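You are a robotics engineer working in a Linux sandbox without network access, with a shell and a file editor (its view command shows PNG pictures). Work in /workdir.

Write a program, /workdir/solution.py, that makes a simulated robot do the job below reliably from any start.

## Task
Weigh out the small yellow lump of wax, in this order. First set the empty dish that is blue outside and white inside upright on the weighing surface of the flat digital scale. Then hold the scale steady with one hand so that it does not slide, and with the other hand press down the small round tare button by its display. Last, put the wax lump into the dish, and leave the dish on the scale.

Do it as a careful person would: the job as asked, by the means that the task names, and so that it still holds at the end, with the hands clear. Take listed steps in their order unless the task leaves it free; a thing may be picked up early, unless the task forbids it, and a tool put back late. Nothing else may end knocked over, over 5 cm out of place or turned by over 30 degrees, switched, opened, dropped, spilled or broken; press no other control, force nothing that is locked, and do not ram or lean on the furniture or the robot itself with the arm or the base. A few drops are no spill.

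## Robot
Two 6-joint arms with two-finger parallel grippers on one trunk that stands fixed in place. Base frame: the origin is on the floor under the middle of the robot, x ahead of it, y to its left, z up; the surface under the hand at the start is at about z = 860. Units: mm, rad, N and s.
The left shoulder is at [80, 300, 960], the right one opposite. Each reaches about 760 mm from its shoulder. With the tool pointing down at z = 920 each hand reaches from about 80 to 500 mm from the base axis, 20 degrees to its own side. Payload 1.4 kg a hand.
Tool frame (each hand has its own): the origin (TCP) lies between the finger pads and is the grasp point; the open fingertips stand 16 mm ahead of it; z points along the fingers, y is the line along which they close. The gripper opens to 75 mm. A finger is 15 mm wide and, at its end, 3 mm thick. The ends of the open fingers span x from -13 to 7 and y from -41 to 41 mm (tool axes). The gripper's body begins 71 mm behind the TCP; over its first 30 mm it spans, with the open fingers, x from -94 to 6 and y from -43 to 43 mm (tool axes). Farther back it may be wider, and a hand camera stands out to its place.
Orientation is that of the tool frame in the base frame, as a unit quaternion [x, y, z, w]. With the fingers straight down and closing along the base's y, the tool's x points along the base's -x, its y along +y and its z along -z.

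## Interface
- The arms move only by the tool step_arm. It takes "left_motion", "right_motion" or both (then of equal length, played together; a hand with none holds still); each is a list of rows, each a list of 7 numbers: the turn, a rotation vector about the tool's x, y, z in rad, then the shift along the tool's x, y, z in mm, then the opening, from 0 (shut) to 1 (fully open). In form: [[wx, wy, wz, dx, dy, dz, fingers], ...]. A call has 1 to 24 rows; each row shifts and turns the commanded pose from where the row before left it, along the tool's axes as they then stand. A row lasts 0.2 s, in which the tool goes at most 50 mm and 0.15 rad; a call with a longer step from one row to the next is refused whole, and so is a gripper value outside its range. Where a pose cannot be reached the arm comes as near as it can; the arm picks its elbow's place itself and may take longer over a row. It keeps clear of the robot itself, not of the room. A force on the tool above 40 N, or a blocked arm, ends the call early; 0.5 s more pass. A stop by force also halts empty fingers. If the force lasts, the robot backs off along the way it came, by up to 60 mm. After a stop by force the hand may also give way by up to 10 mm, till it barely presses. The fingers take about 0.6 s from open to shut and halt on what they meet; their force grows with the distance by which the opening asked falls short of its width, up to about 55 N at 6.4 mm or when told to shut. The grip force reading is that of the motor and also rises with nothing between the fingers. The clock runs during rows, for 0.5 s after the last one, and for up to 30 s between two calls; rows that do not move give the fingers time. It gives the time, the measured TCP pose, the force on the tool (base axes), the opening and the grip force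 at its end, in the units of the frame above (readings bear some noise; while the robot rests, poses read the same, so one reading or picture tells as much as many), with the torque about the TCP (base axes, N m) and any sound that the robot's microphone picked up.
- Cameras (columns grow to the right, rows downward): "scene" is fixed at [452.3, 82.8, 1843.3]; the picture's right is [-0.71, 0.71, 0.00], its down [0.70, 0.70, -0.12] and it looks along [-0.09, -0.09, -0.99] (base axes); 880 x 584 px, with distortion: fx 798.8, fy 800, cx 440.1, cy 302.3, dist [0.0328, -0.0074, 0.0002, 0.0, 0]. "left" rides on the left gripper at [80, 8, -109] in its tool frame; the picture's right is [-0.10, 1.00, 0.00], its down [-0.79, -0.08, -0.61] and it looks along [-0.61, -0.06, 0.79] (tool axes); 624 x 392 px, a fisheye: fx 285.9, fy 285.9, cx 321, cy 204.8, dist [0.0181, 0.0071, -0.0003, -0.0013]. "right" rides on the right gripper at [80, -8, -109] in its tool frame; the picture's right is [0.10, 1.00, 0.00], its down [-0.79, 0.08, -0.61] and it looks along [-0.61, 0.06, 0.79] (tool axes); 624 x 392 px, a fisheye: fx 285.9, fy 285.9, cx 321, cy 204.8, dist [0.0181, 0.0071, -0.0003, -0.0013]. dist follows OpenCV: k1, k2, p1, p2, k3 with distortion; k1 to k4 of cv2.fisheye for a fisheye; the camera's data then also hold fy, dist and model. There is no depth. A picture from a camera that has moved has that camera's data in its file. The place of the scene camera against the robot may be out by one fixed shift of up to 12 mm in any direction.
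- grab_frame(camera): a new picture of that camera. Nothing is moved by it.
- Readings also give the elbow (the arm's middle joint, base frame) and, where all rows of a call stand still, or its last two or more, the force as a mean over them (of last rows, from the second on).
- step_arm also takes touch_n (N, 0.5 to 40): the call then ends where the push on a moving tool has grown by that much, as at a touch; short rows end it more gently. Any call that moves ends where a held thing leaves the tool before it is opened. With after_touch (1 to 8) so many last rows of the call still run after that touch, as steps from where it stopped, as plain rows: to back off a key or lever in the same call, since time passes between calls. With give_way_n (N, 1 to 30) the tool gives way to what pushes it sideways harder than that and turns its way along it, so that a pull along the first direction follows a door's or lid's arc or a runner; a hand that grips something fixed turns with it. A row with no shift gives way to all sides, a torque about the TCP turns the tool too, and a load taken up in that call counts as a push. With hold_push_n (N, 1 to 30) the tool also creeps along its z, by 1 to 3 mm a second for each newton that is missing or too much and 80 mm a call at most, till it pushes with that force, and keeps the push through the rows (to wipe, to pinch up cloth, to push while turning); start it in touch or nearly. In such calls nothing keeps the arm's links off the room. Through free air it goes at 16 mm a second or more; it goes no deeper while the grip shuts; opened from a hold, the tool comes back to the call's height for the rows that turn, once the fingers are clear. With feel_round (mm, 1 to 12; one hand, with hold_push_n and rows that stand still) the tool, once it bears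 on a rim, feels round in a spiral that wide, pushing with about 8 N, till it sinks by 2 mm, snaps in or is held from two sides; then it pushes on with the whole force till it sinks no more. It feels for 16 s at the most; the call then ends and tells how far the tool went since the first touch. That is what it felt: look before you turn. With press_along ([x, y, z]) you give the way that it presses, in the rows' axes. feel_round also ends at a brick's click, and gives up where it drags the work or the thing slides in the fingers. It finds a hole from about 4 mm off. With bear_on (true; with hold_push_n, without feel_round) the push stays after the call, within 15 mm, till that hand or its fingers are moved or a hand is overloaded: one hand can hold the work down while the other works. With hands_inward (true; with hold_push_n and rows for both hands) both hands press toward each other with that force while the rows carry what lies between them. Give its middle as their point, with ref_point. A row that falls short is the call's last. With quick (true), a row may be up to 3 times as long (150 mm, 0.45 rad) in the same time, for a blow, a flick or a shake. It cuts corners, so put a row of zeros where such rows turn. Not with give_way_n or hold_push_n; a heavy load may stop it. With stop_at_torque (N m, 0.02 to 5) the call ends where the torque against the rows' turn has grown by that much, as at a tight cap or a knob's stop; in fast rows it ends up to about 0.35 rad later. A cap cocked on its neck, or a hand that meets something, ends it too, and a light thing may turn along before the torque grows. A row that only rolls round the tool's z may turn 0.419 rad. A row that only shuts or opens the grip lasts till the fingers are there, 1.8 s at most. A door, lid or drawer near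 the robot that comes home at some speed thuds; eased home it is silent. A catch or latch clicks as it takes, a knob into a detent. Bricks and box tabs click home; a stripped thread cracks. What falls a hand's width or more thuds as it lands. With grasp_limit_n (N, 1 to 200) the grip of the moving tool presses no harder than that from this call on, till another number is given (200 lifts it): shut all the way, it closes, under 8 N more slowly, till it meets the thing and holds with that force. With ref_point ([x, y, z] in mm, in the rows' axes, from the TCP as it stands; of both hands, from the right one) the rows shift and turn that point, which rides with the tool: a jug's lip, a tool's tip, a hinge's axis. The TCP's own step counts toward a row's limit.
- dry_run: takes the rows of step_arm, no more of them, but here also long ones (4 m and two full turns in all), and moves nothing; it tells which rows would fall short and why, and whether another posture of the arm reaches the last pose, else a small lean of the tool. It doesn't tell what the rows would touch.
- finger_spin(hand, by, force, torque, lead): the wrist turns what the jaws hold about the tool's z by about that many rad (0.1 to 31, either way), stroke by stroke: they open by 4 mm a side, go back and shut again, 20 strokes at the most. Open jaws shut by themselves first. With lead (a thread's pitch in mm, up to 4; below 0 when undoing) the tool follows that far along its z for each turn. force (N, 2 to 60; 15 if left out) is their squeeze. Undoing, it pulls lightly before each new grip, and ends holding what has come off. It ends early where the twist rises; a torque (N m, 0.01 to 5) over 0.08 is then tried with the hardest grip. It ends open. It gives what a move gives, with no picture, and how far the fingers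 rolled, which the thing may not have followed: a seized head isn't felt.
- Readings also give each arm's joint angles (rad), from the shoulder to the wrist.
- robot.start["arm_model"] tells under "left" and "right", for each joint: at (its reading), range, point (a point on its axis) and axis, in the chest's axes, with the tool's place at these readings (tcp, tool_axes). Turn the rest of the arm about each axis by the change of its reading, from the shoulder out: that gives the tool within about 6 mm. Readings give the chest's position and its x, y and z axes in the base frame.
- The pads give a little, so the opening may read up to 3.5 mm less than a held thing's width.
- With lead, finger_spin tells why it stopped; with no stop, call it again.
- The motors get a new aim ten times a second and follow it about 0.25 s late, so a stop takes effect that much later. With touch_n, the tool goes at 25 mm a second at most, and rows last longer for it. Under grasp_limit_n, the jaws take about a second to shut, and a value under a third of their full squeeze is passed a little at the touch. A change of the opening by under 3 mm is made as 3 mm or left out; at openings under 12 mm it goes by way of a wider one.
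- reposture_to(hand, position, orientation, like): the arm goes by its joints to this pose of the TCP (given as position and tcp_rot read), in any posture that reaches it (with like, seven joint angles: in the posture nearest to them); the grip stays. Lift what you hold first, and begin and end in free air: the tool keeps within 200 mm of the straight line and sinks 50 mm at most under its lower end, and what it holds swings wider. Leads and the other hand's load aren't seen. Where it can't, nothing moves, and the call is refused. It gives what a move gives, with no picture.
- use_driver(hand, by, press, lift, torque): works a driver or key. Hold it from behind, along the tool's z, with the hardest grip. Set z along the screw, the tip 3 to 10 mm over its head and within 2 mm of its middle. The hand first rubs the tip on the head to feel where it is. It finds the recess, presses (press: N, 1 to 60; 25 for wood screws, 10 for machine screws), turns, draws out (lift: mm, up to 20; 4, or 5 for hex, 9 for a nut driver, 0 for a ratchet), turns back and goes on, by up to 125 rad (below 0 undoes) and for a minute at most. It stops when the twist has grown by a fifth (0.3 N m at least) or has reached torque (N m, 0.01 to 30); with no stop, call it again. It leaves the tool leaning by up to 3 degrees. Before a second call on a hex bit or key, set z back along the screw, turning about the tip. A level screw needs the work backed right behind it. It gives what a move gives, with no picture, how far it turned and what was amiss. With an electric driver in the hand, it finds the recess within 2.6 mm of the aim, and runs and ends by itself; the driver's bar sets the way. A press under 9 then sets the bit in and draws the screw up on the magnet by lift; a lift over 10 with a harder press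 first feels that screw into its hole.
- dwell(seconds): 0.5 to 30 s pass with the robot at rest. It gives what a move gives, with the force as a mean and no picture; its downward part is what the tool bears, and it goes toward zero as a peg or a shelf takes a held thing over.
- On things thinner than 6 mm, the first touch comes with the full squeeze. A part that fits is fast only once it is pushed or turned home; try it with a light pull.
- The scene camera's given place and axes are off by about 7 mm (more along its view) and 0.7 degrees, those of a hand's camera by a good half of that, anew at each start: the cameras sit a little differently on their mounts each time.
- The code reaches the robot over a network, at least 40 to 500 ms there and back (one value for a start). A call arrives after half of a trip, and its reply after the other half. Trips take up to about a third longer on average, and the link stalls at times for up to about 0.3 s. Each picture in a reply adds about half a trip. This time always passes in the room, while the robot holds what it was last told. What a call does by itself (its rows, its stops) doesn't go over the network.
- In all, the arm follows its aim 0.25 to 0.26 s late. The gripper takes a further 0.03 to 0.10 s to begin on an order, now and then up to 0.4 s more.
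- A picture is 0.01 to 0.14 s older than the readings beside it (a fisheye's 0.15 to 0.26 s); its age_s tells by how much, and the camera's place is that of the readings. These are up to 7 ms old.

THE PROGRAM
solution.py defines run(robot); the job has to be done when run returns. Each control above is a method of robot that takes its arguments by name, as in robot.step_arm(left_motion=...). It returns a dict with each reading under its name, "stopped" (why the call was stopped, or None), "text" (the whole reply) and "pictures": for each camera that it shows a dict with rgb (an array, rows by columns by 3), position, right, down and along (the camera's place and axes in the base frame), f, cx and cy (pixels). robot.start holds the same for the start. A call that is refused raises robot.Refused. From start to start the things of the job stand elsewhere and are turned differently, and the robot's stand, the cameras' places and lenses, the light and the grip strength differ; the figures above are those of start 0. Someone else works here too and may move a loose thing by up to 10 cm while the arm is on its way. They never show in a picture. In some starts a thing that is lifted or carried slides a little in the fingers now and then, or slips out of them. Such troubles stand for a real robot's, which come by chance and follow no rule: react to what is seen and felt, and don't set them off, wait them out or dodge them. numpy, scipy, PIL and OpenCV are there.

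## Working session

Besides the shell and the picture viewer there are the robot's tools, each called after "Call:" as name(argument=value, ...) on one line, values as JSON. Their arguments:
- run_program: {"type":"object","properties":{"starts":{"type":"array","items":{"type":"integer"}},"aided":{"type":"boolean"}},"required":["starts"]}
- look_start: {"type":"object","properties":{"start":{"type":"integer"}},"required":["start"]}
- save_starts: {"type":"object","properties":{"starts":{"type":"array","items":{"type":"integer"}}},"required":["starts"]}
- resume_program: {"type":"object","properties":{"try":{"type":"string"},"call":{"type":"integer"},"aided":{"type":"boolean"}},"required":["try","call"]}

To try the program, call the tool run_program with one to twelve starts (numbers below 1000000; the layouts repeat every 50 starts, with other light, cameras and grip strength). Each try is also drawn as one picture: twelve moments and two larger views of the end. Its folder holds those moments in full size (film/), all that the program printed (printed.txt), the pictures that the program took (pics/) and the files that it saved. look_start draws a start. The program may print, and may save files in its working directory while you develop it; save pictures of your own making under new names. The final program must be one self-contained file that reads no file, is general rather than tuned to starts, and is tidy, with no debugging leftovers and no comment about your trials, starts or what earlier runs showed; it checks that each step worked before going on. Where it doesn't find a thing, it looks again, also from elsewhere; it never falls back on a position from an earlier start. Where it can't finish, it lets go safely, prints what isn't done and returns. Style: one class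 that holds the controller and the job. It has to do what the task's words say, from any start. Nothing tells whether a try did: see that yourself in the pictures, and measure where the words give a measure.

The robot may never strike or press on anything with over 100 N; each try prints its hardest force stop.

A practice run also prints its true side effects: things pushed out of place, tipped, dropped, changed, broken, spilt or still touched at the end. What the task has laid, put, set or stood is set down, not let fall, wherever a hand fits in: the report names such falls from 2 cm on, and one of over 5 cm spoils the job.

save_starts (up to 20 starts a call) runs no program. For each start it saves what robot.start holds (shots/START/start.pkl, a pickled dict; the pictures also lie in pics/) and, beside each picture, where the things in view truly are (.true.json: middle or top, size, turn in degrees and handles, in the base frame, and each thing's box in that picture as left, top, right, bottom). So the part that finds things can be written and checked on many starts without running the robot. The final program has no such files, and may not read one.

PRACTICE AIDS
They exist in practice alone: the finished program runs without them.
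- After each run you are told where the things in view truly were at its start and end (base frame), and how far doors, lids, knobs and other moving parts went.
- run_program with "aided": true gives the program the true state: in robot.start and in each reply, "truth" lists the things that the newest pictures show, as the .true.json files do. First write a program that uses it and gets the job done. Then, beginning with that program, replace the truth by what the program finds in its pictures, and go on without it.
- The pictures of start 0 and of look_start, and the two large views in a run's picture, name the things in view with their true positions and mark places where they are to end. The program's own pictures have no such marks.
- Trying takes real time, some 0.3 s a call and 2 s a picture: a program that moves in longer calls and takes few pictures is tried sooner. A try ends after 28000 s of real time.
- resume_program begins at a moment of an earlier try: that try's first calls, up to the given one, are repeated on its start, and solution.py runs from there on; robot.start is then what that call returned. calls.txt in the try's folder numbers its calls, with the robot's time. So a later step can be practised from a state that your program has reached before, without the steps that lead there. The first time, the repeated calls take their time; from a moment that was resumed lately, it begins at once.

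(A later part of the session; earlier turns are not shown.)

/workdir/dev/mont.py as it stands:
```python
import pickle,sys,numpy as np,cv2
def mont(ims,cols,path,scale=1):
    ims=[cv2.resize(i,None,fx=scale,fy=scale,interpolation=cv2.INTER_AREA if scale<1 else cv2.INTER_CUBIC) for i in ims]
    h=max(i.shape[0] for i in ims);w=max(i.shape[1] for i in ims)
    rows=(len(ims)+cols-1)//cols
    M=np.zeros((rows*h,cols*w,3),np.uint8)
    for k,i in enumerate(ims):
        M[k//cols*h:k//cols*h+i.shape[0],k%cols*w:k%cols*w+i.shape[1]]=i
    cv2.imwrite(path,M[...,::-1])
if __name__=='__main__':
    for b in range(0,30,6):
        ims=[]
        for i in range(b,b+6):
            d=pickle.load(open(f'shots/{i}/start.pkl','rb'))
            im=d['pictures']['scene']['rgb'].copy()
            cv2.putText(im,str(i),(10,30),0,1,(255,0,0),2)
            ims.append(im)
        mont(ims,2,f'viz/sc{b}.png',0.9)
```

View /workdir/viz/a.png

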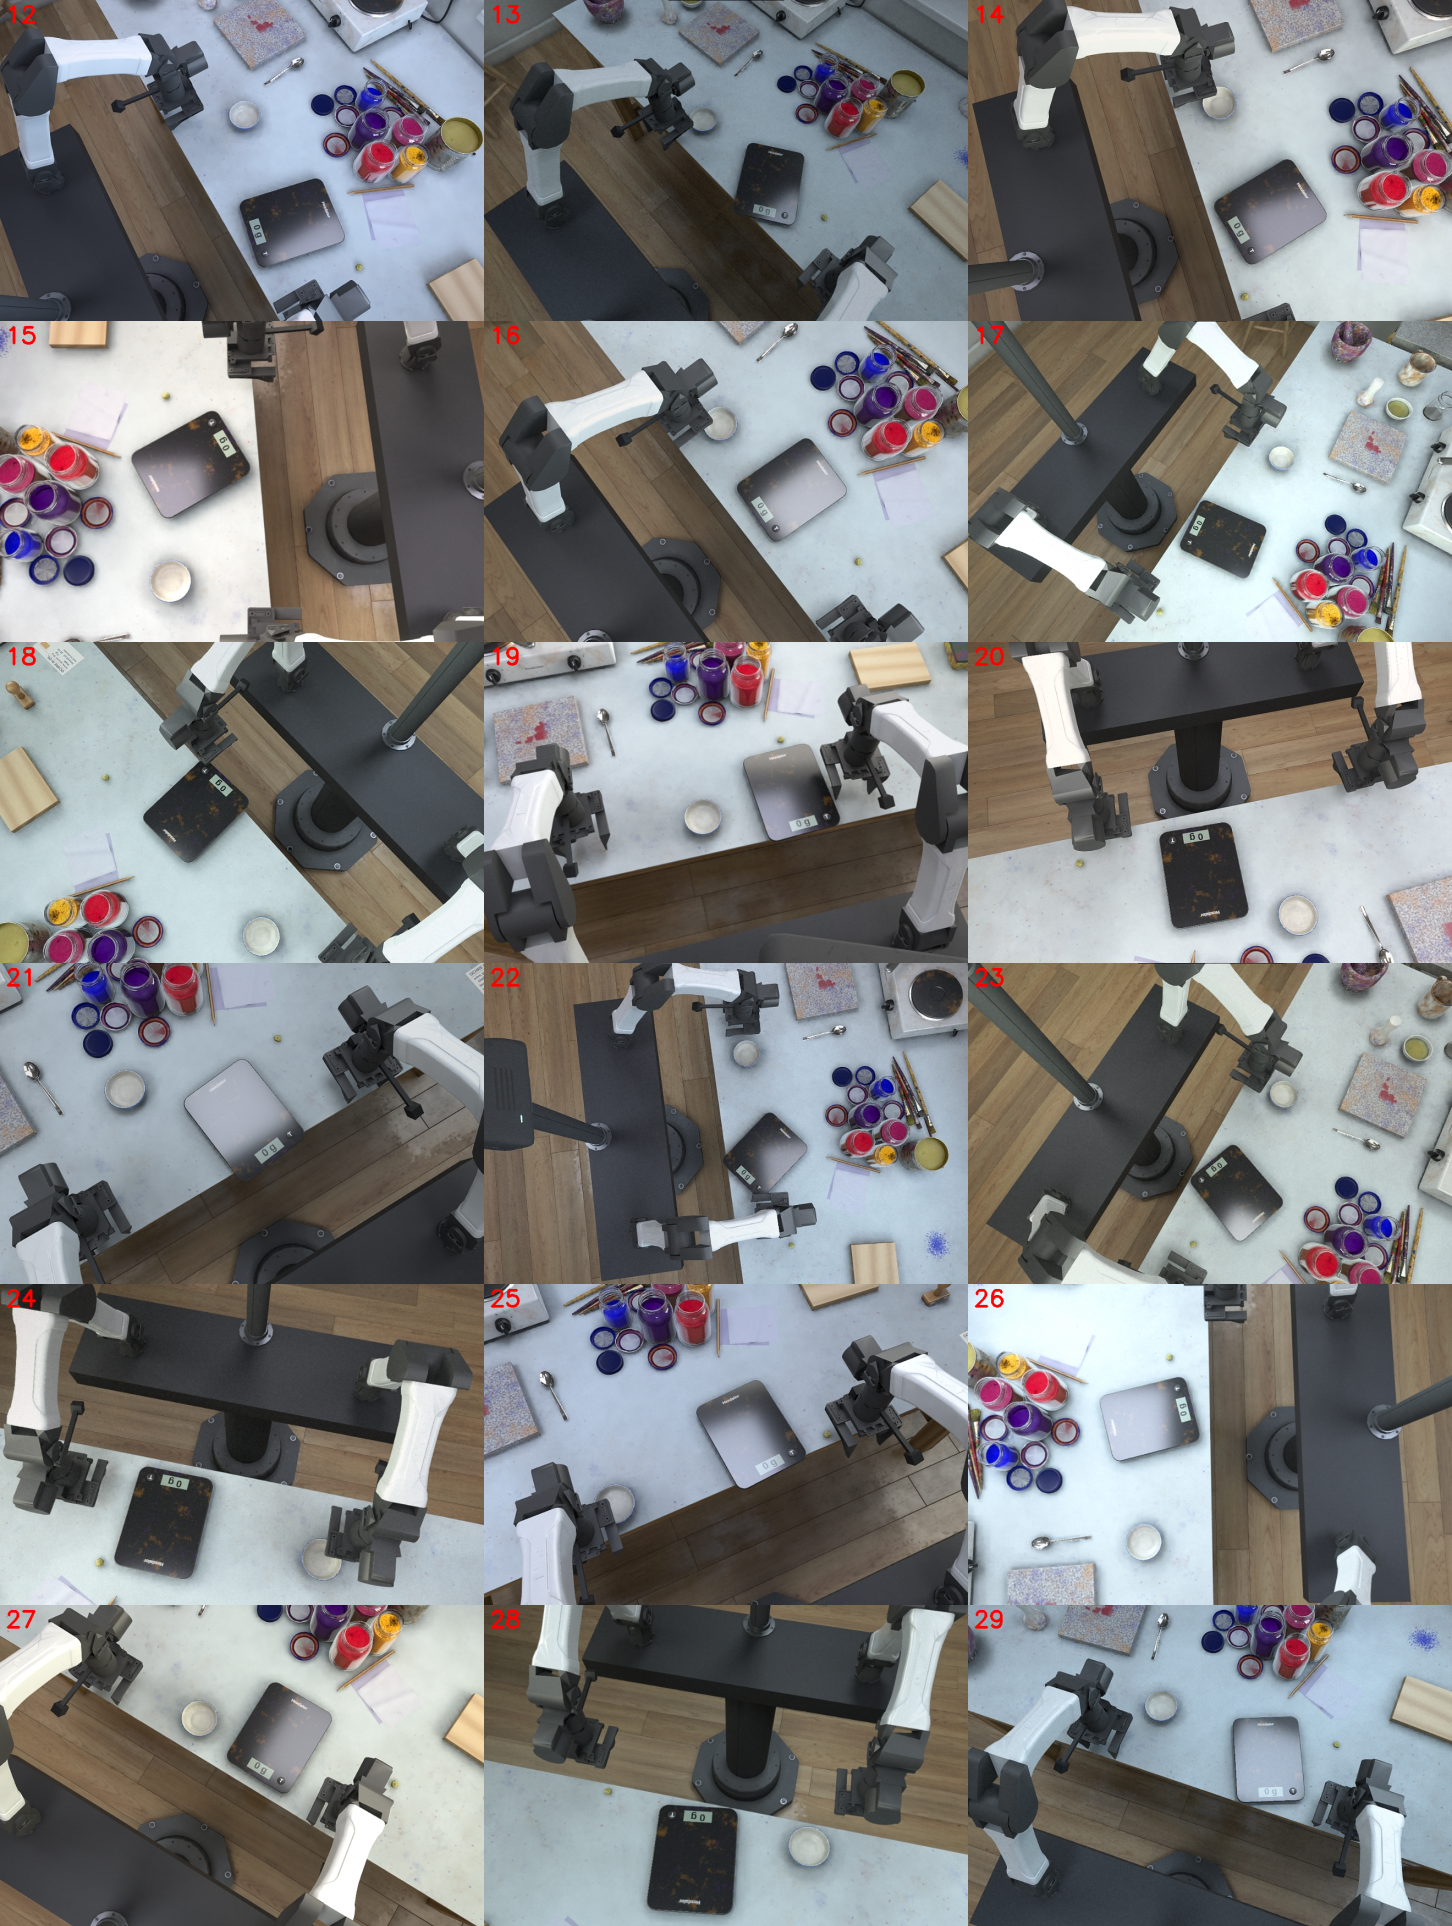

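```bash
cd /workdir; cat > dev/kin.py <<'E'
import numpy as np, cv2, pickle
from scipy.spatial.transform import Rotation as Rot
def rv(v): return cv2.Rodrigues(np.asarray(v,float))[0]
def logr(R): return Rot.from_matrix(R).as_rotvec()
J=[0,1,3,4,5,6]
class Arm:
    def __init__(s,m,chest):
        s.at=np.array(m['at'])[J]; s.rng=np.array(m['range'])[J]
        s.pt=np.array(m['point'])[J]+chest; s.ax=np.array(m['axis'])[J]; s.ax/=np.linalg.norm(s.ax,axis=1)[:,None]
        s.p0=np.array(m['tcp'])+chest
        u,_,vt=np.linalg.svd(np.array(m['tool_axes']).T); s.R0=u@vt
    def fk(s,q,jac=False):
        R=np.eye(3);t=np.zeros(3);A=[];P=[]
        for i in range(6):
            A.append(R@s.ax[i]);P.append(R@s.pt[i]+t)
            Q=rv(s.ax[i]*(q[i]-s.at[i]))
            t=t+R@(s.pt[i]-Q@s.pt[i]);R=R@Q
        p=R@s.p0+t;R=R@s.R0
        if jac:
            A=np.array(A);P=np.array(P)
            return p,R,np.vstack([np.cross(A,p-P).T,A.T])
        return p,R
    def ik(s,p,R,q=None,margin=0.03):
        q=np.array(s.at if q is None else q,float)
        for k in range(60):
            pp,RR,Jm=s.fk(q,True)
            e=np.r_[p-pp,200*logr(R@RR.T)]
            if np.abs(e).max()<0.05: break
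            Jm[3:]*=200
            dq=np.linalg.solve(Jm.T@Jm+100*np.eye(6),Jm.T@e)
            dq*=min(1,0.3/np.abs(dq).max())
            q=np.clip(q+dq,s.rng[:,0]+margin,s.rng[:,1]-margin)
        return q,np.abs(e).max()
def toolR(az,tilt,roll=0):
    # fingers lean forward by tilt toward azimuth az; roll about the fingers
    return rv([0,0,az])@rv([0,-tilt,0])@np.diag([-1.,1,-1])@rv([0,0,roll])
E
python3 - <<'E'
import sys;sys.path.insert(0,'dev')
from kin import *
np.set_printoptions(precision=2,suppress=True)
d=pickle.load(open('shots/0/start.pkl','rb'))
L=Arm(d['arm_model']['left'],np.array(d['chest position']))
for roll in [0,90,-90]:
  for tilt in [0,10,20,30,35,40,45,50,60]:
    best=None
    for r in range(300,800,5):
        q,e=L.ik(np.array([60+r,300,880.]),toolR(0,np.radians(tilt),np.radians(roll)))
        if e<0.5: best=(r,q)
    print(roll,tilt,best)
E
```

```text
0 0 (460, array([0.  , 1.1 , 0.55, 1.49, 1.57, 0.  ]))
0 10 (505, array([0.  , 1.15, 0.44, 1.38, 1.57, 0.  ]))
0 20 (550, array([0.  , 1.19, 0.38, 1.23, 1.57, 0.  ]))
0 30 (595, array([0.  , 1.22, 0.36, 1.04, 1.57, 0.  ]))
0 35 (615, array([0.  , 1.19, 0.45, 0.89, 1.57, 0.  ]))
0 40 (640, array([0.  , 1.31, 0.24, 0.89, 1.57, 0.  ]))
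0 45 (660, array([0.  , 1.29, 0.33, 0.73, 1.57, 0.  ]))
0 50 (680, array([0.  , 1.32, 0.33, 0.62, 1.57, 0.  ]))
0 60 (715, array([0.  , 1.35, 0.38, 0.36, 1.57, 0.  ]))
90 0 (500, array([ 0.09,  1.07,  0.6 ,  1.47,  1.57, -1.48]))
90 10 (550, array([ 0.08,  1.18,  0.4 ,  1.39,  1.59, -1.49]))
90 20 (595, array([ 0.08,  1.24,  0.33,  1.23,  1.6 , -1.49]))
90 30 (635, array([ 0.08,  1.21,  0.46,  0.95,  1.61, -1.5 ]))
90 35 (655, array([ 0.08,  1.22,  0.48,  0.83,  1.62, -1.51]))
90 40 (675, array([ 0.08,  1.26,  0.46,  0.73,  1.62, -1.51]))
90 45 (695, array([ 0.08,  1.32,  0.39,  0.65,  1.62, -1.52]))
90 50 (710, array([ 0.08,  1.32,  0.46,  0.49,  1.63, -1.52]))
90 60 (740, array([ 0.07,  1.43,  0.37,  0.3 ,  1.63, -1.53]))
-90 0 (500, array([-0.09,  1.07,  0.6 ,  1.47,  1.57,  1.48]))
-90 10 (550, array([-0.08,  1.18,  0.4 ,  1.38,  1.56,  1.49]))
-90 20 (595, array([-0.08,  1.24,  0.33,  1.22,  1.54,  1.49]))
-90 30 (635, array([-0.08,  1.21,  0.47,  0.95,  1.53,  1.5 ]))
-90 35 (655, array([-0.08,  1.22,  0.48,  0.83,  1.53,  1.51]))
-90 40 (675, array([-0.08,  1.26,  0.46,  0.72,  1.52,  1.51]))
-90 45 (695, array([-0.08,  1.32,  0.39,  0.64,  1.52,  1.52]))
-90 50 (710, array([-0.08,  1.32,  0.46,  0.49,  1.51,  1.52]))
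-90 60 (740, array([-0.07,  1.43,  0.37,  0.3 ,  1.51,  1.53]))
```

```bash
cd /workdir; cat > dev/exp1_body.py <<'E'
LOG=[]
def run(robot):
    np.set_printoptions(precision=2,suppress=True)
    st=robot.start
    print([m for m in dir(robot) if not m.startswith('_')])
    T={t['name']:t for t in st['truth']} if isinstance(st['truth'],list) else st['truth']
    arms={h:Arm(st['arm_model'][h],np.array(st['chest position'])) for h in ('left','right')}
    cur={'r':st}
    def pose(h): 
        r=cur['r']; return np.array(r[h+'_position']),Rot.from_quat(r[h+'_tcp_rot']).as_matrix()
    cmd={h:pose(h) for h in arms}
    def rows(h,p,R,g,n=None):
        p0,R0=cmd[h]; w=logr(R0.T@R)
        n=n or int(max(1,np.ceil(np.linalg.norm(p-p0)/30),np.ceil(np.linalg.norm(w)/0.12)))
        out=[]
        for i in range(n):
            Ri=R0@rv(w*i/n)
            out.append([*map(float,w/n),*map(float,Ri.T@(p-p0)/n),g])
        return out
    def go(h,p,R,g,tag,**kw):
        p=np.array(p,float)
        r=robot.step_arm(**{h+'_motion':rows(h,p,R,g)},**kw); cur['r']=r; cmd[h]=(p,R)
        pp,RR=pose(h)
        print(tag,'t',r['time_s'],'err',pp-p,np.degrees(logr(RR@R.T)),'F',r[h+'_force'],'gap',r[h+'_finger_gap'],r['stopped'],list(r.get('pictures',{})))
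        return r
    def snap(c,tag):
        r=robot.grab_frame(camera=c); LOG.append((tag,cur['r'],r)); return r
    r=go('left',cmd['left'][0]+[0,0,100],cmd['left'][1],1,'up')
    print(r['text']); print(r.keys())
    for k in range(3): go('left',*cmd['left'],1,'still')
    r=snap('left','g75'); print(r.keys(), r['text'])
    for g in (0.6,0.4,0.15,0):
        go('left',*cmd['left'],g,'g'); snap('left',f'g{g}')
    go('right',cmd['right'][0]+[0,0,100],cmd['right'][1],1,'up')
    snap('scene','s')
    dish=np.array(T['weighing dish']['centre']); btn=np.array(T['pigment scale tare button']['centre']); sc=np.array(T['pigment scale']['centre'])
    D=np.radians
    az=np.arctan2(dish[1]-300,dish[0]-60); u=np.array([np.cos(az),np.sin(az),0])
    go('left',dish-u*60+[0,0,110],toolR(az,0),1,'d1');snap('left','d1')
    go('left',dish-u*60+[0,0,60],toolR(az,D(25)),1,'d2');snap('left','d2')
    go('left',dish-u*70+[0,0,70],toolR(az,D(30),D(90)),1,'d3');snap('left','d3');snap('scene','d3s')
    go('left',dish-u*60+[0,0,45],toolR(az,D(30),D(90)),0.5,'d4');snap('left','d4')
    go('left',dish-u*70+[0,0,70],toolR(az,D(30),D(0)),0.5,'d5')
    go('left',dish-u*70+[0,0,70],toolR(az,D(30),D(-90)),0.5,'d6');snap('left','d6');snap('scene','d6s')
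    go('left',[400,300,1000],toolR(0,0),1,'back')
    az=np.arctan2(btn[1]+300,btn[0]-60); u=np.array([np.cos(az),np.sin(az),0])
    for i,(b,z,t) in enumerate([(0,120,0),(30,80,10),(30,60,25),(10,35,25)]):
        go('right',btn-u*b+[0,0,z],toolR(az,D(t)),1 if i<3 else 0,f'b{i}');snap('right',f'b{i}')
    snap('scene','bs')
    pickle.dump(LOG,open('log.pkl','wb'))
E
cat dev/kin.py dev/exp1_body.py > solution.py
```

```text
(no output)
```

Call:
run_program(starts=[5], aided=true)

```text
start 5: the program ran to its end; ended at 38 s after 38 calls; force stops 0; side effects: none; picture: runs/003_start5/film.png
truly, at the start (base frame, mm): weighing dish middle [483.0, 162.0, 875.0], turned 133.0 degrees; pigment scale pan top [524.0, -119.0, 878.0], turned -76.0 degrees; pigment scale middle [507.0, -123.0, 869.0], turned -76.0 degrees; pigment scale tare button middle [437.0, -197.0, 879.0], slid to -0.0 (shut 0.0, open 2.0); wax lump middle [436.0, -369.0, 865.0], turned -91.0 degrees; white tissue middle [747.0, -274.0, 861.0], its own corners [[718.0, -200.0, 861.0], [677.0, -312.0, 860.0], [775.0, -348.0, 860.0], [816.0, -236.0, 862.0]], 100% lying open; lilac tissue middle [749.0, -253.0, 860.0], its own corners [[727.0, -176.0, 860.0], [676.0, -284.0, 860.0], [771.0, -329.0, 860.0], [822.0, -221.0, 860.0]], 100% lying open; granite grinding slab middle [765.0, 385.0, 870.0], turned -87.0 degrees; pigment spoon middle [750.0, 225.0, 867.0], turned 5.0 degrees; porcelain muller middle [685.0, 560.0, 911.0], turned -90.0 degrees; pencil middle [771.0, -192.0, 863.0], turned 157.0 degrees; red pigment jar middle [782.0, -133.0, 917.0], turned -90.0 degrees; mortar middle [536.0, 710.0, 905.0], turned -60.0 degrees; red-stained jar lid middle [747.0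, -37.0, 865.0], turned 90.0 degrees; birch painting panel middle [780.0, -520.0, 869.0], turned -94.0 degrees; navy jar lid middle [784.0, 81.0, 865.0], turned -90.0 degrees
truly, at the end (base frame, mm): weighing dish middle [483.0, 162.0, 875.0], turned 133.0 degrees; pigment scale pan top [524.0, -119.0, 878.0], turned -76.0 degrees; pigment scale middle [507.0, -123.0, 869.0], turned -76.0 degrees; pigment scale tare button middle [437.0, -197.0, 879.0], slid to -0.0 (shut 0.0, open 2.0); wax lump middle [436.0, -369.0, 865.0], turned -91.0 degrees; white tissue middle [747.0, -274.0, 861.0], its own corners [[718.0, -200.0, 861.0], [677.0, -312.0, 860.0], [775.0, -348.0, 860.0], [816.0, -236.0, 862.0]], 100% lying open; lilac tissue middle [749.0, -253.0, 860.0], its own corners [[727.0, -176.0, 860.0], [676.0, -284.0, 860.0], [771.0, -329.0, 860.0], [822.0, -221.0, 860.0]], 100% lying open; pencil middle [771.0, -192.0, 863.0], turned 157.0 degrees; red pigment jar middle [782.0, -133.0, 917.0], turned -90.0 degrees; red-stained jar lid middle [747.0, -37.0, 865.0], turned 90.0 degrees; porcelain muller middle [685.0, 560.0, 911.0], turned -90.0 degrees; granite grinding slab middle [765.0, 385.0, 870.0], turned -87.0 degrees; pigment spoon middle [750.0, 225.0, 867.0], turned 5.0 degrees; ochre pigment jar middle [844.0, -178.0, 918.0], turned -90.0 degrees; mortar middle [536.0, 710.0, 905.0], turned -60.0 degrees; violet pigment jar middle [820.0, -58.0, 917.0], turned -90.0 degrees
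truly, parts that move: pigment scale tare button slides from 0 (shut) to 2 (open) mm: -0 at the start, -0 to -0 on the way, -0 at the end
er_gap: 75.1
right_finger_force: 0.1
right_joint angles: [0.005, 0.464, 0.0, 1.63, 1.044, 1.578, -0.005]
right_elbow: [198.1, -298.9, 1195.9]
left joints allow a turn about the tool's z of: [2.094, -2.094]
chest position: [0.1, 0.1, 960.1]
chest axes: [[1.0, 0.0, 0.0], [0.0, 1.0, 0.0], [0.0, 0.0, 1.0]]
dict_keys(['stopped', 'text', 'time_s', 'left_position', 'left_tcp_rot', 'left_force', 'left_ft_torque', 'left_finger_gap', 'left_finger_force', 'left_joint angles', 'left_elbow', 'right_position', 'right_tcp_rot', 'right_force', 'right_ft_torque', 'right_finger_gap', 'right_finger_force', 'right_joint angles', 'right_elbow', "left joints allow a turn about the tool's z of", 'chest position', 'chest axes', 'truth', 'pictures'])
still t 2.3 err [ 0.9 -0.5 -3.2] [ 0.    0.34 -0.11] F [-1.2, 0.1, -1.8] gap 75.1 None []
still t 3.2 err [ 0.9 -0.5 -3.1] [ 0.    0.34 -0.11] F [-1.5, 0.1, -0.5] gap 75.1 None []
still t 4.1 err [ 0.9 -0.5 -3.1] [ 0.    0.34 -0.11] F [-0.8, 0.0, -1.8] gap 75.1 None []
dict_keys(['stopped', 'text', 'taken', 'truth', 'pictures']) taken
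g t 5.5 err [ 0.9 -0.2 -3.1] [ 0.    0.34 -0.11] F [0.2, -0.1, -1.1] gap 44.9 None []
g t 6.8 err [ 1.  -0.4 -3. ] [ 0.    0.34 -0.11] F [0.8, 0.3, 0.2] gap 29.9 None []
g t 8.2 err [ 1.  -0.4 -2.9] [ 0.    0.34 -0.11] F [0.1, 0.3, -1.7] gap 11.0 None []
g t 9.6 err [ 1.  -0.1 -2.9] [0.   0.34 0.  ] F [-0.4, -0.3, -0.8] gap 0.0 None []
up t 11.4 err [-0.2  0.3 -3.3] [-0.    0.69 -0.  ] F [-1.0, -1.4, -1.9] gap 75.1 None []
d1 t 13.4 err [-5.76  8.69  1.5 ] [ 0.04 -0.47  1.05] F [-8.0, 2.5, -2.6] gap 75.1 None []
d2 t 15.2 err [-1.16  7.59 -1.4 ] [ 0.19 -0.01  1.27] F [4.7, -0.2, 1.5] gap 75.1 None []
d3 t 18.9 err [-2.35  7.79 -1.8 ] [-0.09  0.19  1.53] F [4.8, -1.7, 0.8] gap 75.1 None []
d4 t 20.9 err [-4.16  6.99  3.8 ] [-0.24 -0.54  1.36] F [-0.3, 0.5, 2.0] gap 38.0 None []
d5 t 24.7 err [-4.15  7.19 -4.2 ] [ 0.48 -0.09  0.7 ] F [-0.6, -0.5, -1.8] gap 38.0 None []
d6 t 28.2 err [-3.75  6.59 -2.4 ] [0.5  0.26 0.68] F [3.3, -1.9, 1.2] gap 38.0 None []
back t 31.9 err [-7.   4.9 -0.1] [-0.34 -0.34  1.26] F [-5.4, 0.3, -3.3] gap 75.1 None []
b0 t 33.2 err [-14.6 -36.1  -6. ] [-0.04 -0.58 -4.84] F [-6.7, -1.4, -4.1] gap 75.1 None []
b1 t 34.5 err [-11.76 -33.19  -7.1 ] [-0.15 -0.39 -5.05] F [6.6, 1.3, 2.6] gap 75.1 None []
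b2 t 36.1 err [-13.76 -33.29  -6.4 ] [-0.24  0.05 -5.23] F [4.7, 1.0, 1.4] gap 75.1 None []
b3 t 37.5 err [-16.25 -36.16  -4.5 ] [ 0.06 -0.53 -5.17] F [-3.2, -1.0, -0.4] gap 0.0 None []
```

```bash
cd /workdir; ls runs/003_start5 runs/003_start5/pics; head -30 runs/003_start5/printed.txt; cat runs/003_start5/calls.txt | cut -c1-300; python3 - <<'E'
import pickle,sys
sys.path.insert(0,'dev')
from mont import *
L=pickle.load(open('runs/003_start5/log.pkl','rb'))
ims=[]
for tag,r,g in L:
    c,p=list(g['pictures'].items())[0]
    if tag in('b0','b1'): print(r['text'])
    if c!='scene':
        im=p['rgb'].copy(); cv2.putText(im,tag,(10,30),0,1,(255,0,0),2); ims.append(im)
mont(ims,3,'viz/a.png',1)
E
```

```text
runs/003_start5:
calls.txt
film
film.png
log.pkl
pics
printed.txt
solution.py

runs/003_start5/pics:
000_left.json
000_left.png
000_right.json
000_right.png
000_scene.json
000_scene.png
005_left.json
005_left.png
008_left.json
008_left.png
010_left.json
010_left.png
012_left.json
012_left.png
014_left.json
014_left.png
017_scene.json
017_scene.png
019_left.json
019_left.png
021_left.json
021_left.png
024_left.json
024_left.png
025_scene.json
025_scene.png
027_left.json
027_left.png
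031_left.json
031_left.png
032_scene.json
032_scene.png
035_right.json
035_right.png
038_right.json
038_right.png
040_right.json
040_right.png
042_right.json
042_right.png
043_scene.json
043_scene.png
['Refused', 'start']
up t 1.4 err [ 0.8 -0.6 -3.2] [ 0.12  0.46 -0.11] F [-2.4, -0.3, -2.1] gap 75.1 None []
time_s: 1.4
left_position: [394.9, 299.2, 987.4]
left_tcp_rot: [0.005, 1.0, 0.004, -0.011]
left_force: [-2.4, -0.3, -2.1]
left_ft_torque: [-0.01, -0.06, -0.06]
left_finger_gap: 75.1
left_finger_force: 0.0
left_joint angles: [0.007, 0.443, 0.0, 1.255, 1.464, 1.578, -0.003]
left_elbow: [192.8, 299.1, 1198.1]
right_position: [397.2, -299.8, 885.2]
right_tcp_rot: [-0.005, 1.0, -0.004, 0.002]
right_force: [0.4, -0.5, -0.3]
right_ft_torque: [-0.01, 0.01, 0.01]
right_finger_gap: 75.1
right_finger_force: 0.1
right_joint angles: [0.005, 0.464, 0.0, 1.63, 1.044, 1.578, -0.005]
right_elbow: [198.1, -298.9, 1195.9]
left joints allow a turn about the tool's z of: [2.094, -2.094]
chest position: [0.1, 0.1, 960.1]
chest axes: [[1.0, 0.0, 0.0], [0.0, 1.0, 0.0], [0.0, 0.0, 1.0]]
dict_keys(['stopped', 'text', 'time_s', 'left_position', 'left_tcp_rot', 'left_force', 'left_ft_torque', 'left_finger_gap', 'left_finger_force', 'left_joint angles', 'left_elbow', 'right_position', 'right_tcp_rot', 'right_force', 'right_ft_torque', 'right_finger_gap', 'right_finger_force', 'right_joint angles', 'right_elbow', "left joints allow a turn about the tool's z of", 'chest position', 'chest axes', 'truth', 'pictures'])
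still t 2.3 err [ 0.9 -0.5 -3.2] [ 0.    0.34 -0.11] F [-1.2, 0.1, -1.8] gap 75.1 None []
still t 3.2 err [ 0.9 -0.5 -3.1] [ 0.    0.34 -0.11] F [-1.5, 0.1, -0.5] gap 75.1 None []
still t 4.1 err [ 0.9 -0.5 -3.1] [ 0.    0.34 -0.11] F [-0.8, 0.0, -1.8] gap 75.1 None []
dict_keys(['stopped', 'text', 'taken', 'truth', 'pictures']) taken
g t 5.5 err [ 0.9 -0.2 -3.1] [ 0.    0.34 -0.11] F [0.2, -0.1, -1.1] gap 44.9 None []
g t 6.8 err [ 1.  -0.4 -3. ] [ 0.    0.34 -0.11] F [0.8, 0.3, 0.2] gap 29.9 None []
g t 8.2 err [ 1.  -0.4 -2.9] [ 0.    0.34 -0.11] F [0.1, 0.3, -1.7] gap 11.0 None []
1 1.4 s step_arm
2 2.3 s step_arm
3 3.2 s step_arm
4 4.1 s step_arm
5 4.3 s grab_frame
6 5.5 s step_arm
7 5.7 s grab_frame
8 6.8 s step_arm
9 7.1 s grab_frame
10 8.2 s step_arm
11 8.4 s grab_frame
12 9.6 s step_arm
13 9.8 s grab_frame
14 11.4 s step_arm
15 11.6 s grab_frame
16 13.4 s step_arm
17 13.6 s grab_frame
18 15.2 s step_arm
19 15.3 s grab_frame
20 18.9 s step_arm
21 19.1 s grab_frame
22 19.4 s grab_frame
23 20.9 s step_arm
24 21.1 s grab_frame
25 24.7 s step_arm
26 28.2 s step_arm
27 28.4 s grab_frame
28 28.7 s grab_frame
29 31.9 s step_arm
30 33.2 s step_arm
31 33.4 s grab_frame
32 34.5 s step_arm
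33 34.8 s grab_frame
34 36.1 s step_arm
35 36.3 s grab_frame
36 37.5 s step_arm
37 37.7 s grab_frame
38 38.0 s grab_frame
time_s: 33.2
left_position: [393.0, 305.2, 999.9]
left_tcp_rot: [-0.011, 1.0, -0.004, 0.004]
left_force: [-2.6, -0.1, -0.9]
left_ft_torque: [-0.05, 0.02, 0.02]
left_finger_gap: 75.1
left_finger_force: 0.1
left_joint angles: [-0.019, 0.414, 0.0, 1.241, 1.48, 1.564, 0.003]
left_elbow: [186.2, 303.0, 1202.1]
right_position: [422.4, -233.1, 993.0]
right_tcp_rot: [-0.091, 0.996, -0.001, 0.005]
right_force: [-6.7, -1.4, -4.1]
right_ft_torque: [-0.04, -0.07, 0.06]
right_finger_gap: 75.1
right_finger_force: 0.0
right_joint angles: [0.183, 0.576, 0.0, 1.026, 1.531, 1.574, 0.002]
right_elbow: [221.1, -270.2, 1182.1]
right hand out of reach, approached as far as the arm can: row 3 (row 3: joint 4 at its end (1 is at the shoulder); short by 10.0 mm and 0.017 rad)
right joints allow a turn about the tool's z of: [2.094, -2.094]
chest position: [0.1, 0.1, 960.1]
chest axes: [[1.0, 0.0, 0.0], [0.0, 1.0, 0.0], [0.0, 0.0, 1.0]]
time_s: 34.5
left_position: [393.1, 305.1, 999.9]
left_tcp_rot: [-0.011, 1.0, -0.004, 0.004]
left_force: [-2.5, 0.0, -1.7]
left_ft_torque: [-0.01, 0.01, -0.04]
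left_finger_gap: 75.1
left_finger_force: 0.1
left_joint angles: [-0.019, 0.415, 0.0, 1.241, 1.48, 1.564, 0.003]
left_elbow: [185.9, 302.1, 1202.0]
right_position: [396.3, -238.1, 951.9]
right_tcp_rot: [-0.089, 0.992, 0.006, 0.09]
right_force: [6.6, 1.3, 2.6]
right_ft_torque: [-0.08, 0.04, 0.01]
right_finger_gap: 75.1
right_finger_force: 0.0
right_joint angles: [0.183, 0.271, 0.0, 1.614, 1.075, 1.574, 0.003]
right_elbow: [148.9, -284.0, 1213.9]
right joints allow a turn about the tool's z of: [2.094, -2.094]
chest position: [0.1, 0.1, 960.1]
chest axes: [[1.0, 0.0, 0.0], [0.0, 1.0, 0.0], [0.0, 0.0, 1.0]]
```

View /workdir/viz/a.png

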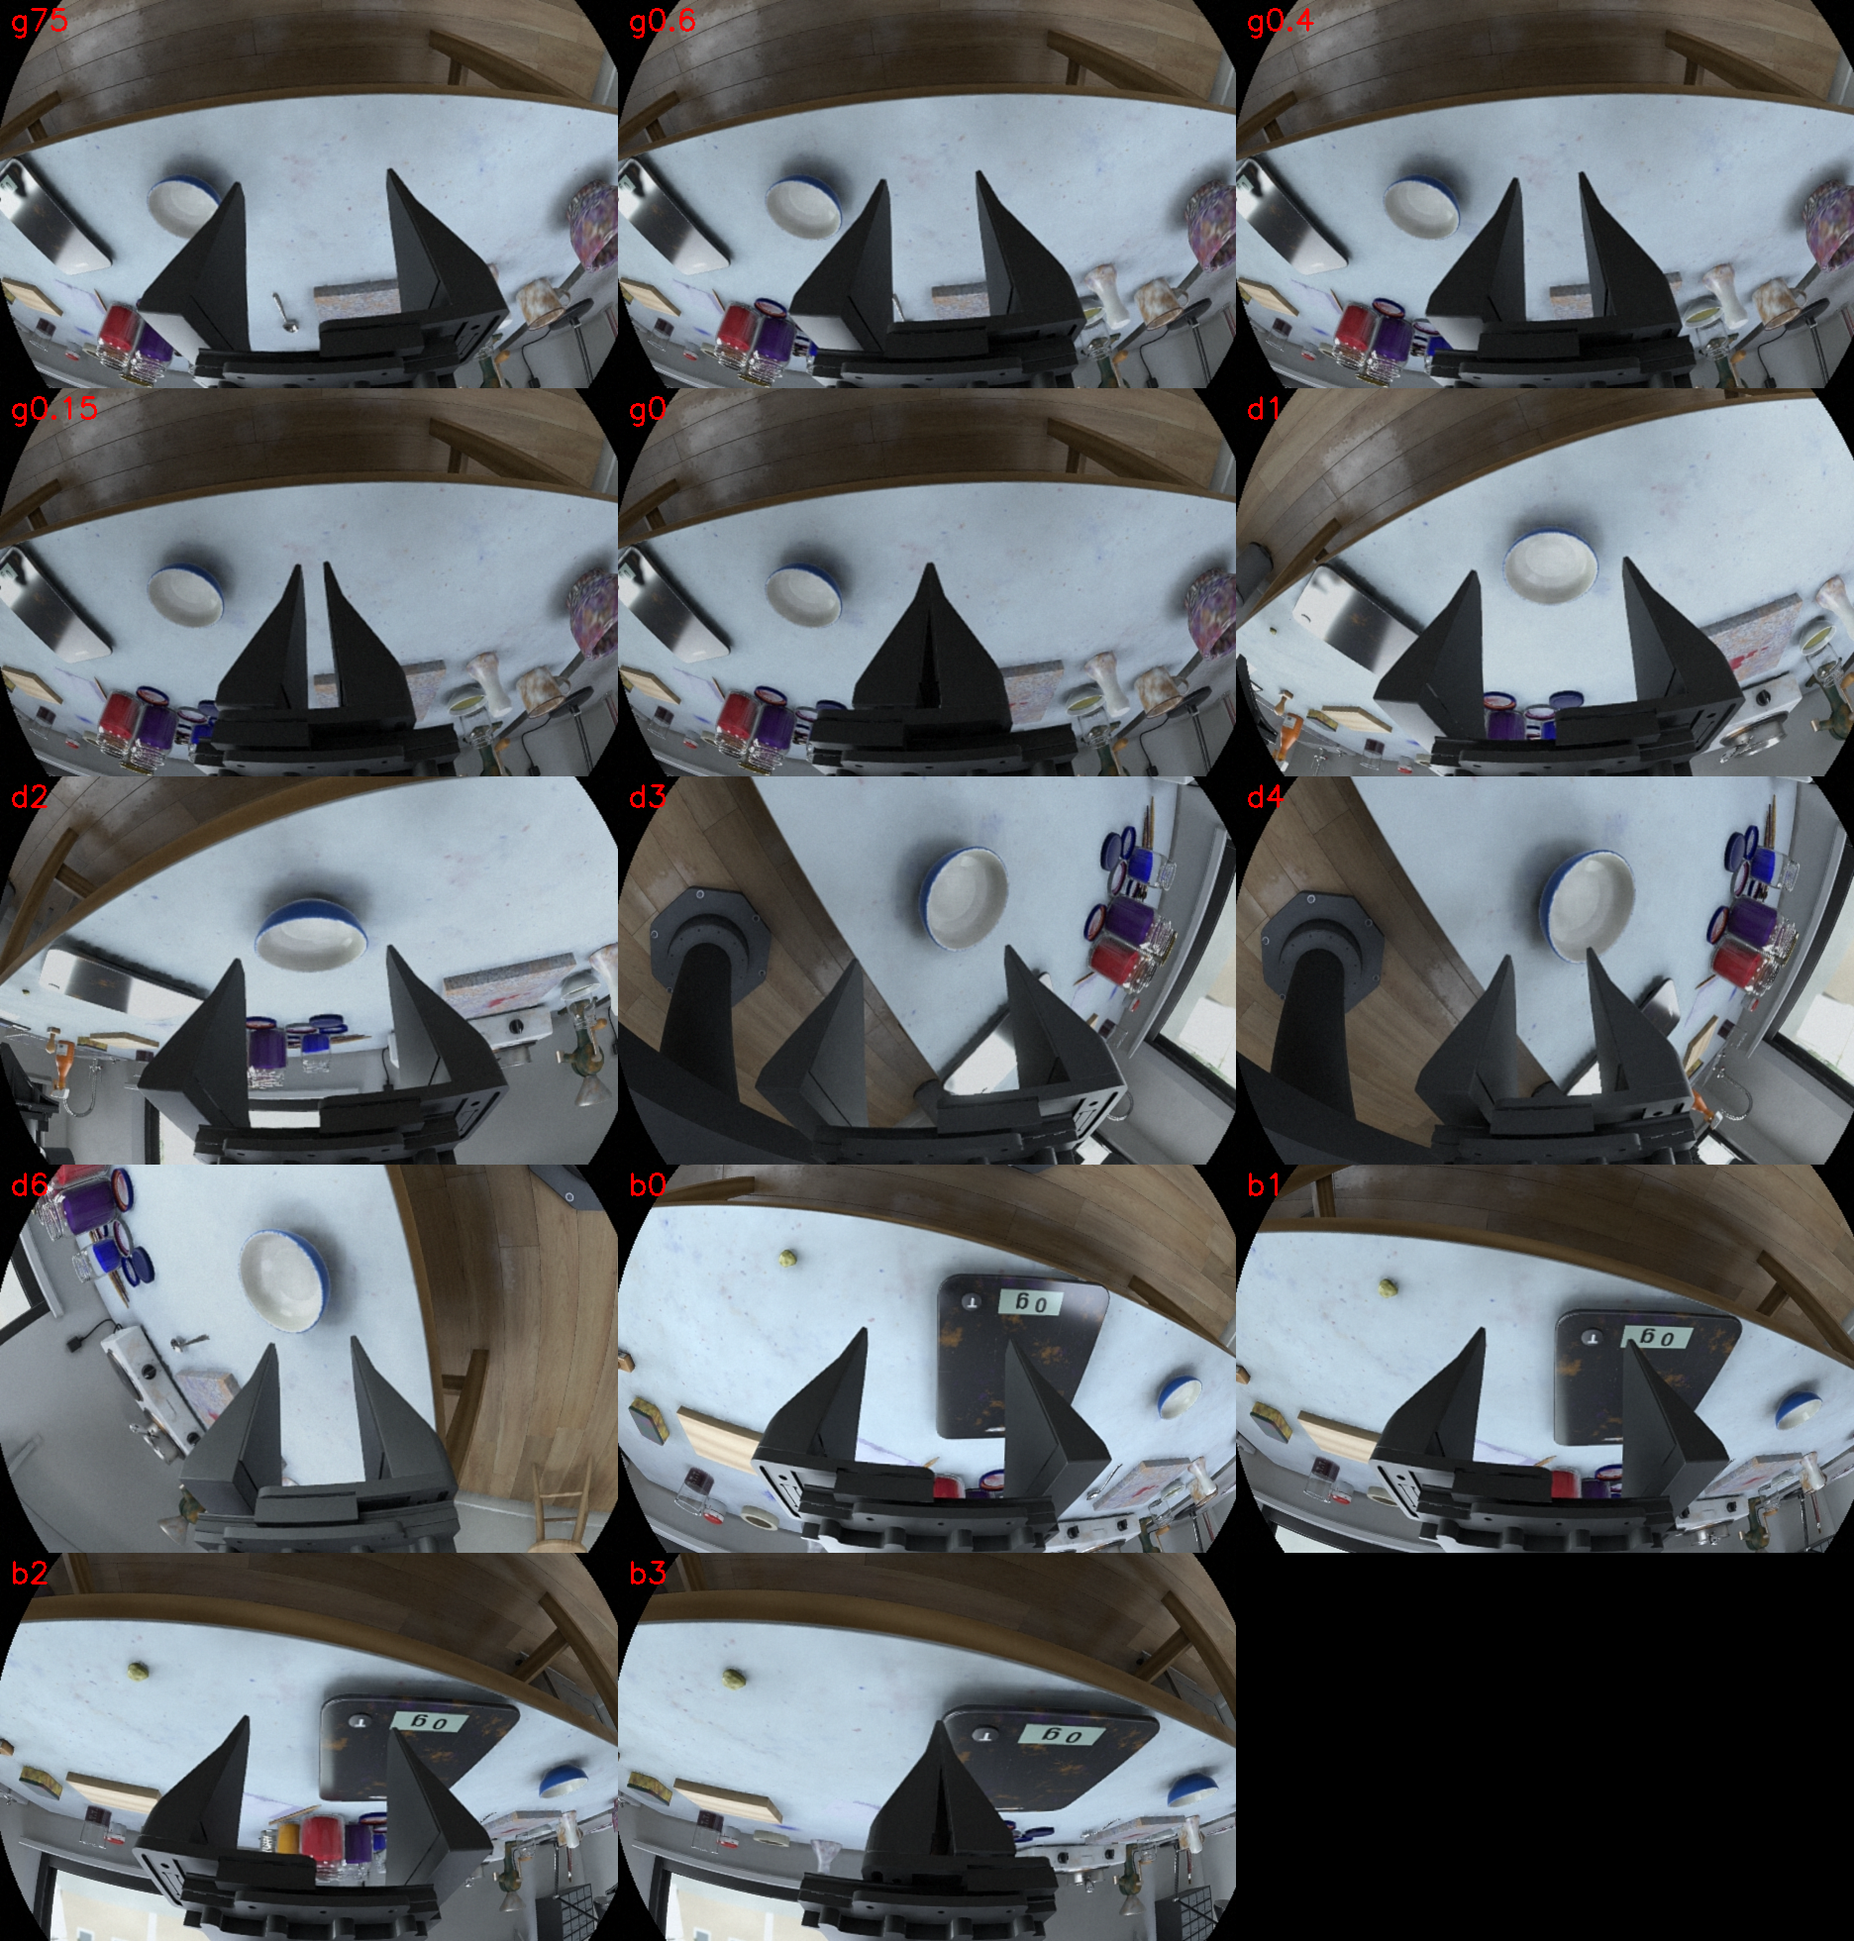

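```bash
cd /workdir; cat > dev/cam.py <<'E'
import numpy as np, cv2, pickle, json
class Cam:
    def __init__(s,p):
        s.rgb=np.asarray(p['rgb']); s.pos=np.array(p['position'],float)
        u,_,vt=np.linalg.svd(np.array([p['right'],p['down'],p['along']],float).T); s.R=u@vt
        s.K=np.array([[p['f'],0,p['cx']],[0,p.get('fy',p['f']),p['cy']],[0,0,1.]]); s.d=np.array(p['dist'],float); s.fish=p['model']=='fisheye'
    def pix(s,C):
        x,y,z=C[...,0],C[...,1],C[...,2];d=s.d
        if s.fish:
            r=np.hypot(x,y)+1e-9;t=np.arctan2(r,z);t2=t*t
            k=t*(1+t2*(d[0]+t2*(d[1]+t2*(d[2]+t2*d[3]))))/r;a,b=x*k,y*k
        else:
            z=np.maximum(z,1);x=x/z;y=y/z;r2=np.minimum(x*x+y*y,2);k=1+r2*(d[0]+r2*(d[1]+r2*d[4]))
            a=x*k+2*d[2]*x*y+d[3]*(r2+2*x*x);b=y*k+d[2]*(r2+2*y*y)+2*d[3]*x*y
        return np.stack([a*s.K[0,0]+s.K[0,2],b*s.K[1,1]+s.K[1,2]],-1)
    def proj(s,P): return s.pix((np.asarray(P,float)-s.pos)@s.R)
    def ray(s,uv):
        uv=np.asarray(uv,float).reshape(-1,1,2)
        n=(cv2.fisheye.undistortPoints(uv,s.K,s.d) if s.fish else cv2.undistortPoints(uv,s.K,s.d)).reshape(-1,2)
        v=np.c_[n,np.ones(len(n))];return v/np.linalg.norm(v,axis=1)[:,None]
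    def plane(s,uv,z):
        v=s.ray(uv)@s.R.T; return s.pos+v*((z-s.pos[2])/v[:,2])[:,None]
    def sample(s,P):
        uv=s.proj(P).astype(np.float32); return cv2.remap(s.rgb,uv[...,0],uv[...,1],cv2.INTER_CUBIC)
def load(i):
    d=pickle.load(open(f'/workdir/shots/{i}/start.pkl','rb'));T={}
    for c in ['scene','left','right']:
        for t in json.load(open(f'/workdir/shots/{i}/pics/000_{c}.true.json'))['things']: T.setdefault(t['name'],t)
    return d,T
E
python3 - <<'E'
import sys;sys.path.insert(0,'dev')
from cam import *;from kin import *;from mont import mont
np.set_printoptions(precision=2,suppress=True)
B=[];ims=[]
for i in range(30):
    d,T=load(i);s=T['pigment scale'];R=rv([0,0,np.radians(s['yaw'])])
    B.append(np.r_[(np.array(T['pigment scale tare button']['centre'])-s['centre'])@R,(np.array(T['pigment scale pan']['top'])-s['centre'])@R])
    if i<12:
      for h in('left','right'):
        c=Cam(d['pictures'][h]);Rt=Rot.from_quat(d[h+'_tcp_rot']).as_matrix()
        print(i,h,(c.pos-d[h+'_position'])@Rt,Rt.T@c.R[:,2],Rt.T@c.R[:,0],c.K[0,0],c.K[:2,2],c.d,c.proj(np.array(d[h+'_position'])+Rt@[7,0,16]))
    c=Cam(d['pictures']['scene'])
    X,Y=np.meshgrid(np.arange(-130,130,1.),np.arange(150,-150,-1.))
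    P=np.stack([X,Y,0*X+9],-1)@R.T+s['centre']
    ims.append(c.sample(P))
print(np.mean(B,0),np.std(B,0))
mont(ims,8,'viz/a.png',0.9)
E
```

```text
0 left [  81.1     8.33 -109.61] [-0.61 -0.06  0.79] [-0.1  1.   0. ] 285.9 [321.  204.8] [ 0.02  0.01 -0.   -0.  ] [319.09 170.21]
0 right [  79.11   -7.65 -108.49] [-0.61  0.06  0.79] [0.1 1.  0. ] 285.9 [321.  204.8] [ 0.02  0.01 -0.   -0.  ] [322.4  168.17]
1 left [  81.15    8.25 -109.85] [-0.61 -0.06  0.79] [-0.1  1.   0. ] 285.9 [321.  204.8] [ 0.02  0.01 -0.   -0.  ] [319.64 169.63]
1 right [  79.3    -7.77 -108.35] [-0.61  0.06  0.79] [ 0.1  1.  -0. ] 285.9 [321.  204.8] [ 0.02  0.01 -0.   -0.  ] [321.95 167.53]
2 left [  80.8     8.86 -109.85] [-0.61 -0.06  0.79] [-0.1  1.   0. ] 285.9 [321.  204.8] [ 0.02  0.01 -0.   -0.  ] [318.03 169.36]
2 right [  79.22   -8.15 -108.09] [-0.61  0.06  0.79] [ 0.1  1.  -0. ] 285.9 [321.  204.8] [ 0.02  0.01 -0.   -0.  ] [322.86 167.94]
3 left [  81.45    7.52 -109.78] [-0.61 -0.06  0.79] [-0.1  1.   0. ] 285.9 [321.  204.8] [ 0.02  0.01 -0.   -0.  ] [320.56 170.47]
3 right [  79.73   -7.11 -108.07] [-0.61  0.06  0.79] [ 0.1  1.  -0. ] 285.9 [321.  204.8] [ 0.02  0.01 -0.   -0.  ] [320.6  169.64]
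4 left [  78.56    7.36 -109.66] [-0.61 -0.06  0.79] [-0.1  1.   0. ] 285.9 [321.  204.8] [ 0.02  0.01 -0.   -0.  ] [320.43 164.94]
4 right [  81.01   -8.37 -108.04] [-0.61  0.06  0.79] [ 0.1  1.  -0. ] 285.9 [321.  204.8] [ 0.02  0.01 -0.   -0.  ] [322.87 170.6 ]
5 left [  78.9     7.34 -109.66] [-0.61 -0.06  0.79] [-0.1  1.  -0. ] 285.9 [321.  204.8] [ 0.02  0.01 -0.   -0.  ] [319.98 165.8 ]
5 right [  80.65   -8.06 -108.36] [-0.61  0.06  0.79] [ 0.1  1.  -0. ] 285.9 [321.  204.8] [ 0.02  0.01 -0.   -0.  ] [322.42 170.11]
6 left [  79.08    8.21 -109.35] [-0.61 -0.06  0.79] [-0.1  1.  -0. ] 285.9 [321.  204.8] [ 0.02  0.01 -0.   -0.  ] [318.76 166.73]
6 right [  80.69   -8.54 -108.35] [-0.61  0.06  0.79] [ 0.1  1.  -0. ] 285.9 [321.  204.8] [ 0.02  0.01 -0.   -0.  ] [323.25 170.25]
7 left [  79.42    6.69 -109.68] [-0.61 -0.06  0.79] [-0.1  1.  -0. ] 285.9 [321.  204.8] [ 0.02  0.01 -0.   -0.  ] [321.44 166.43]
7 right [  80.49   -7.31 -108.23] [-0.61  0.06  0.79] [0.1 1.  0. ] 285.9 [321.  204.8] [ 0.02  0.01 -0.   -0.  ] [321.29 169.89]
8 left [  80.97    7.36 -109.61] [-0.61 -0.06  0.79] [-0.1  1.  -0. ] 285.9 [321.  204.8] [ 0.02  0.01 -0.   -0.  ] [320.53 169.24]
8 right [  79.79   -7.17 -108.48] [-0.61  0.06  0.79] [ 0.1  1.  -0. ] 285.9 [321.  204.8] [ 0.02  0.01 -0.   -0.  ] [320.5  167.95]
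9 left [  81.05    9.06 -109.65] [-0.61 -0.06  0.79] [-0.1   0.99  0.  ] 285.9 [321.  204.8] [ 0.02  0.01 -0.   -0.  ] [318.19 169.82]
9 right [  79.44   -8.51 -108.07] [-0.61  0.06  0.79] [0.1 1.  0. ] 285.9 [321.  204.8] [ 0.02  0.01 -0.   -0.  ] [324.06 168.6 ]
10 left [  79.75    9.34 -109.59] [-0.61 -0.06  0.79] [-0.1  1.   0. ] 285.9 [321.  204.8] [ 0.02  0.01 -0.   -0.  ] [317.39 167.65]
10 right [  79.92   -8.61 -108.43] [-0.61  0.06  0.79] [0.1 1.  0. ] 285.9 [321.  204.8] [ 0.02  0.01 -0.   -0.  ] [323.98 169.29]
11 left [  81.01    7.1  -109.58] [-0.61 -0.06  0.79] [-0.1  1.   0. ] 285.9 [321.  204.8] [ 0.02  0.01 -0.   -0.  ] [321.35 169.05]
11 right [  80.14   -7.61 -108.31] [-0.61  0.06  0.79] [0.1 1.  0. ] 285.9 [321.  204.8] [ 0.02  0.01 -0.   -0.  ] [321.84 169.04]
[ 55.03 -86.05  10.     0.01  18.07   9.  ] [0.53 0.36 0.   0.31 0.24 0.  ]
```

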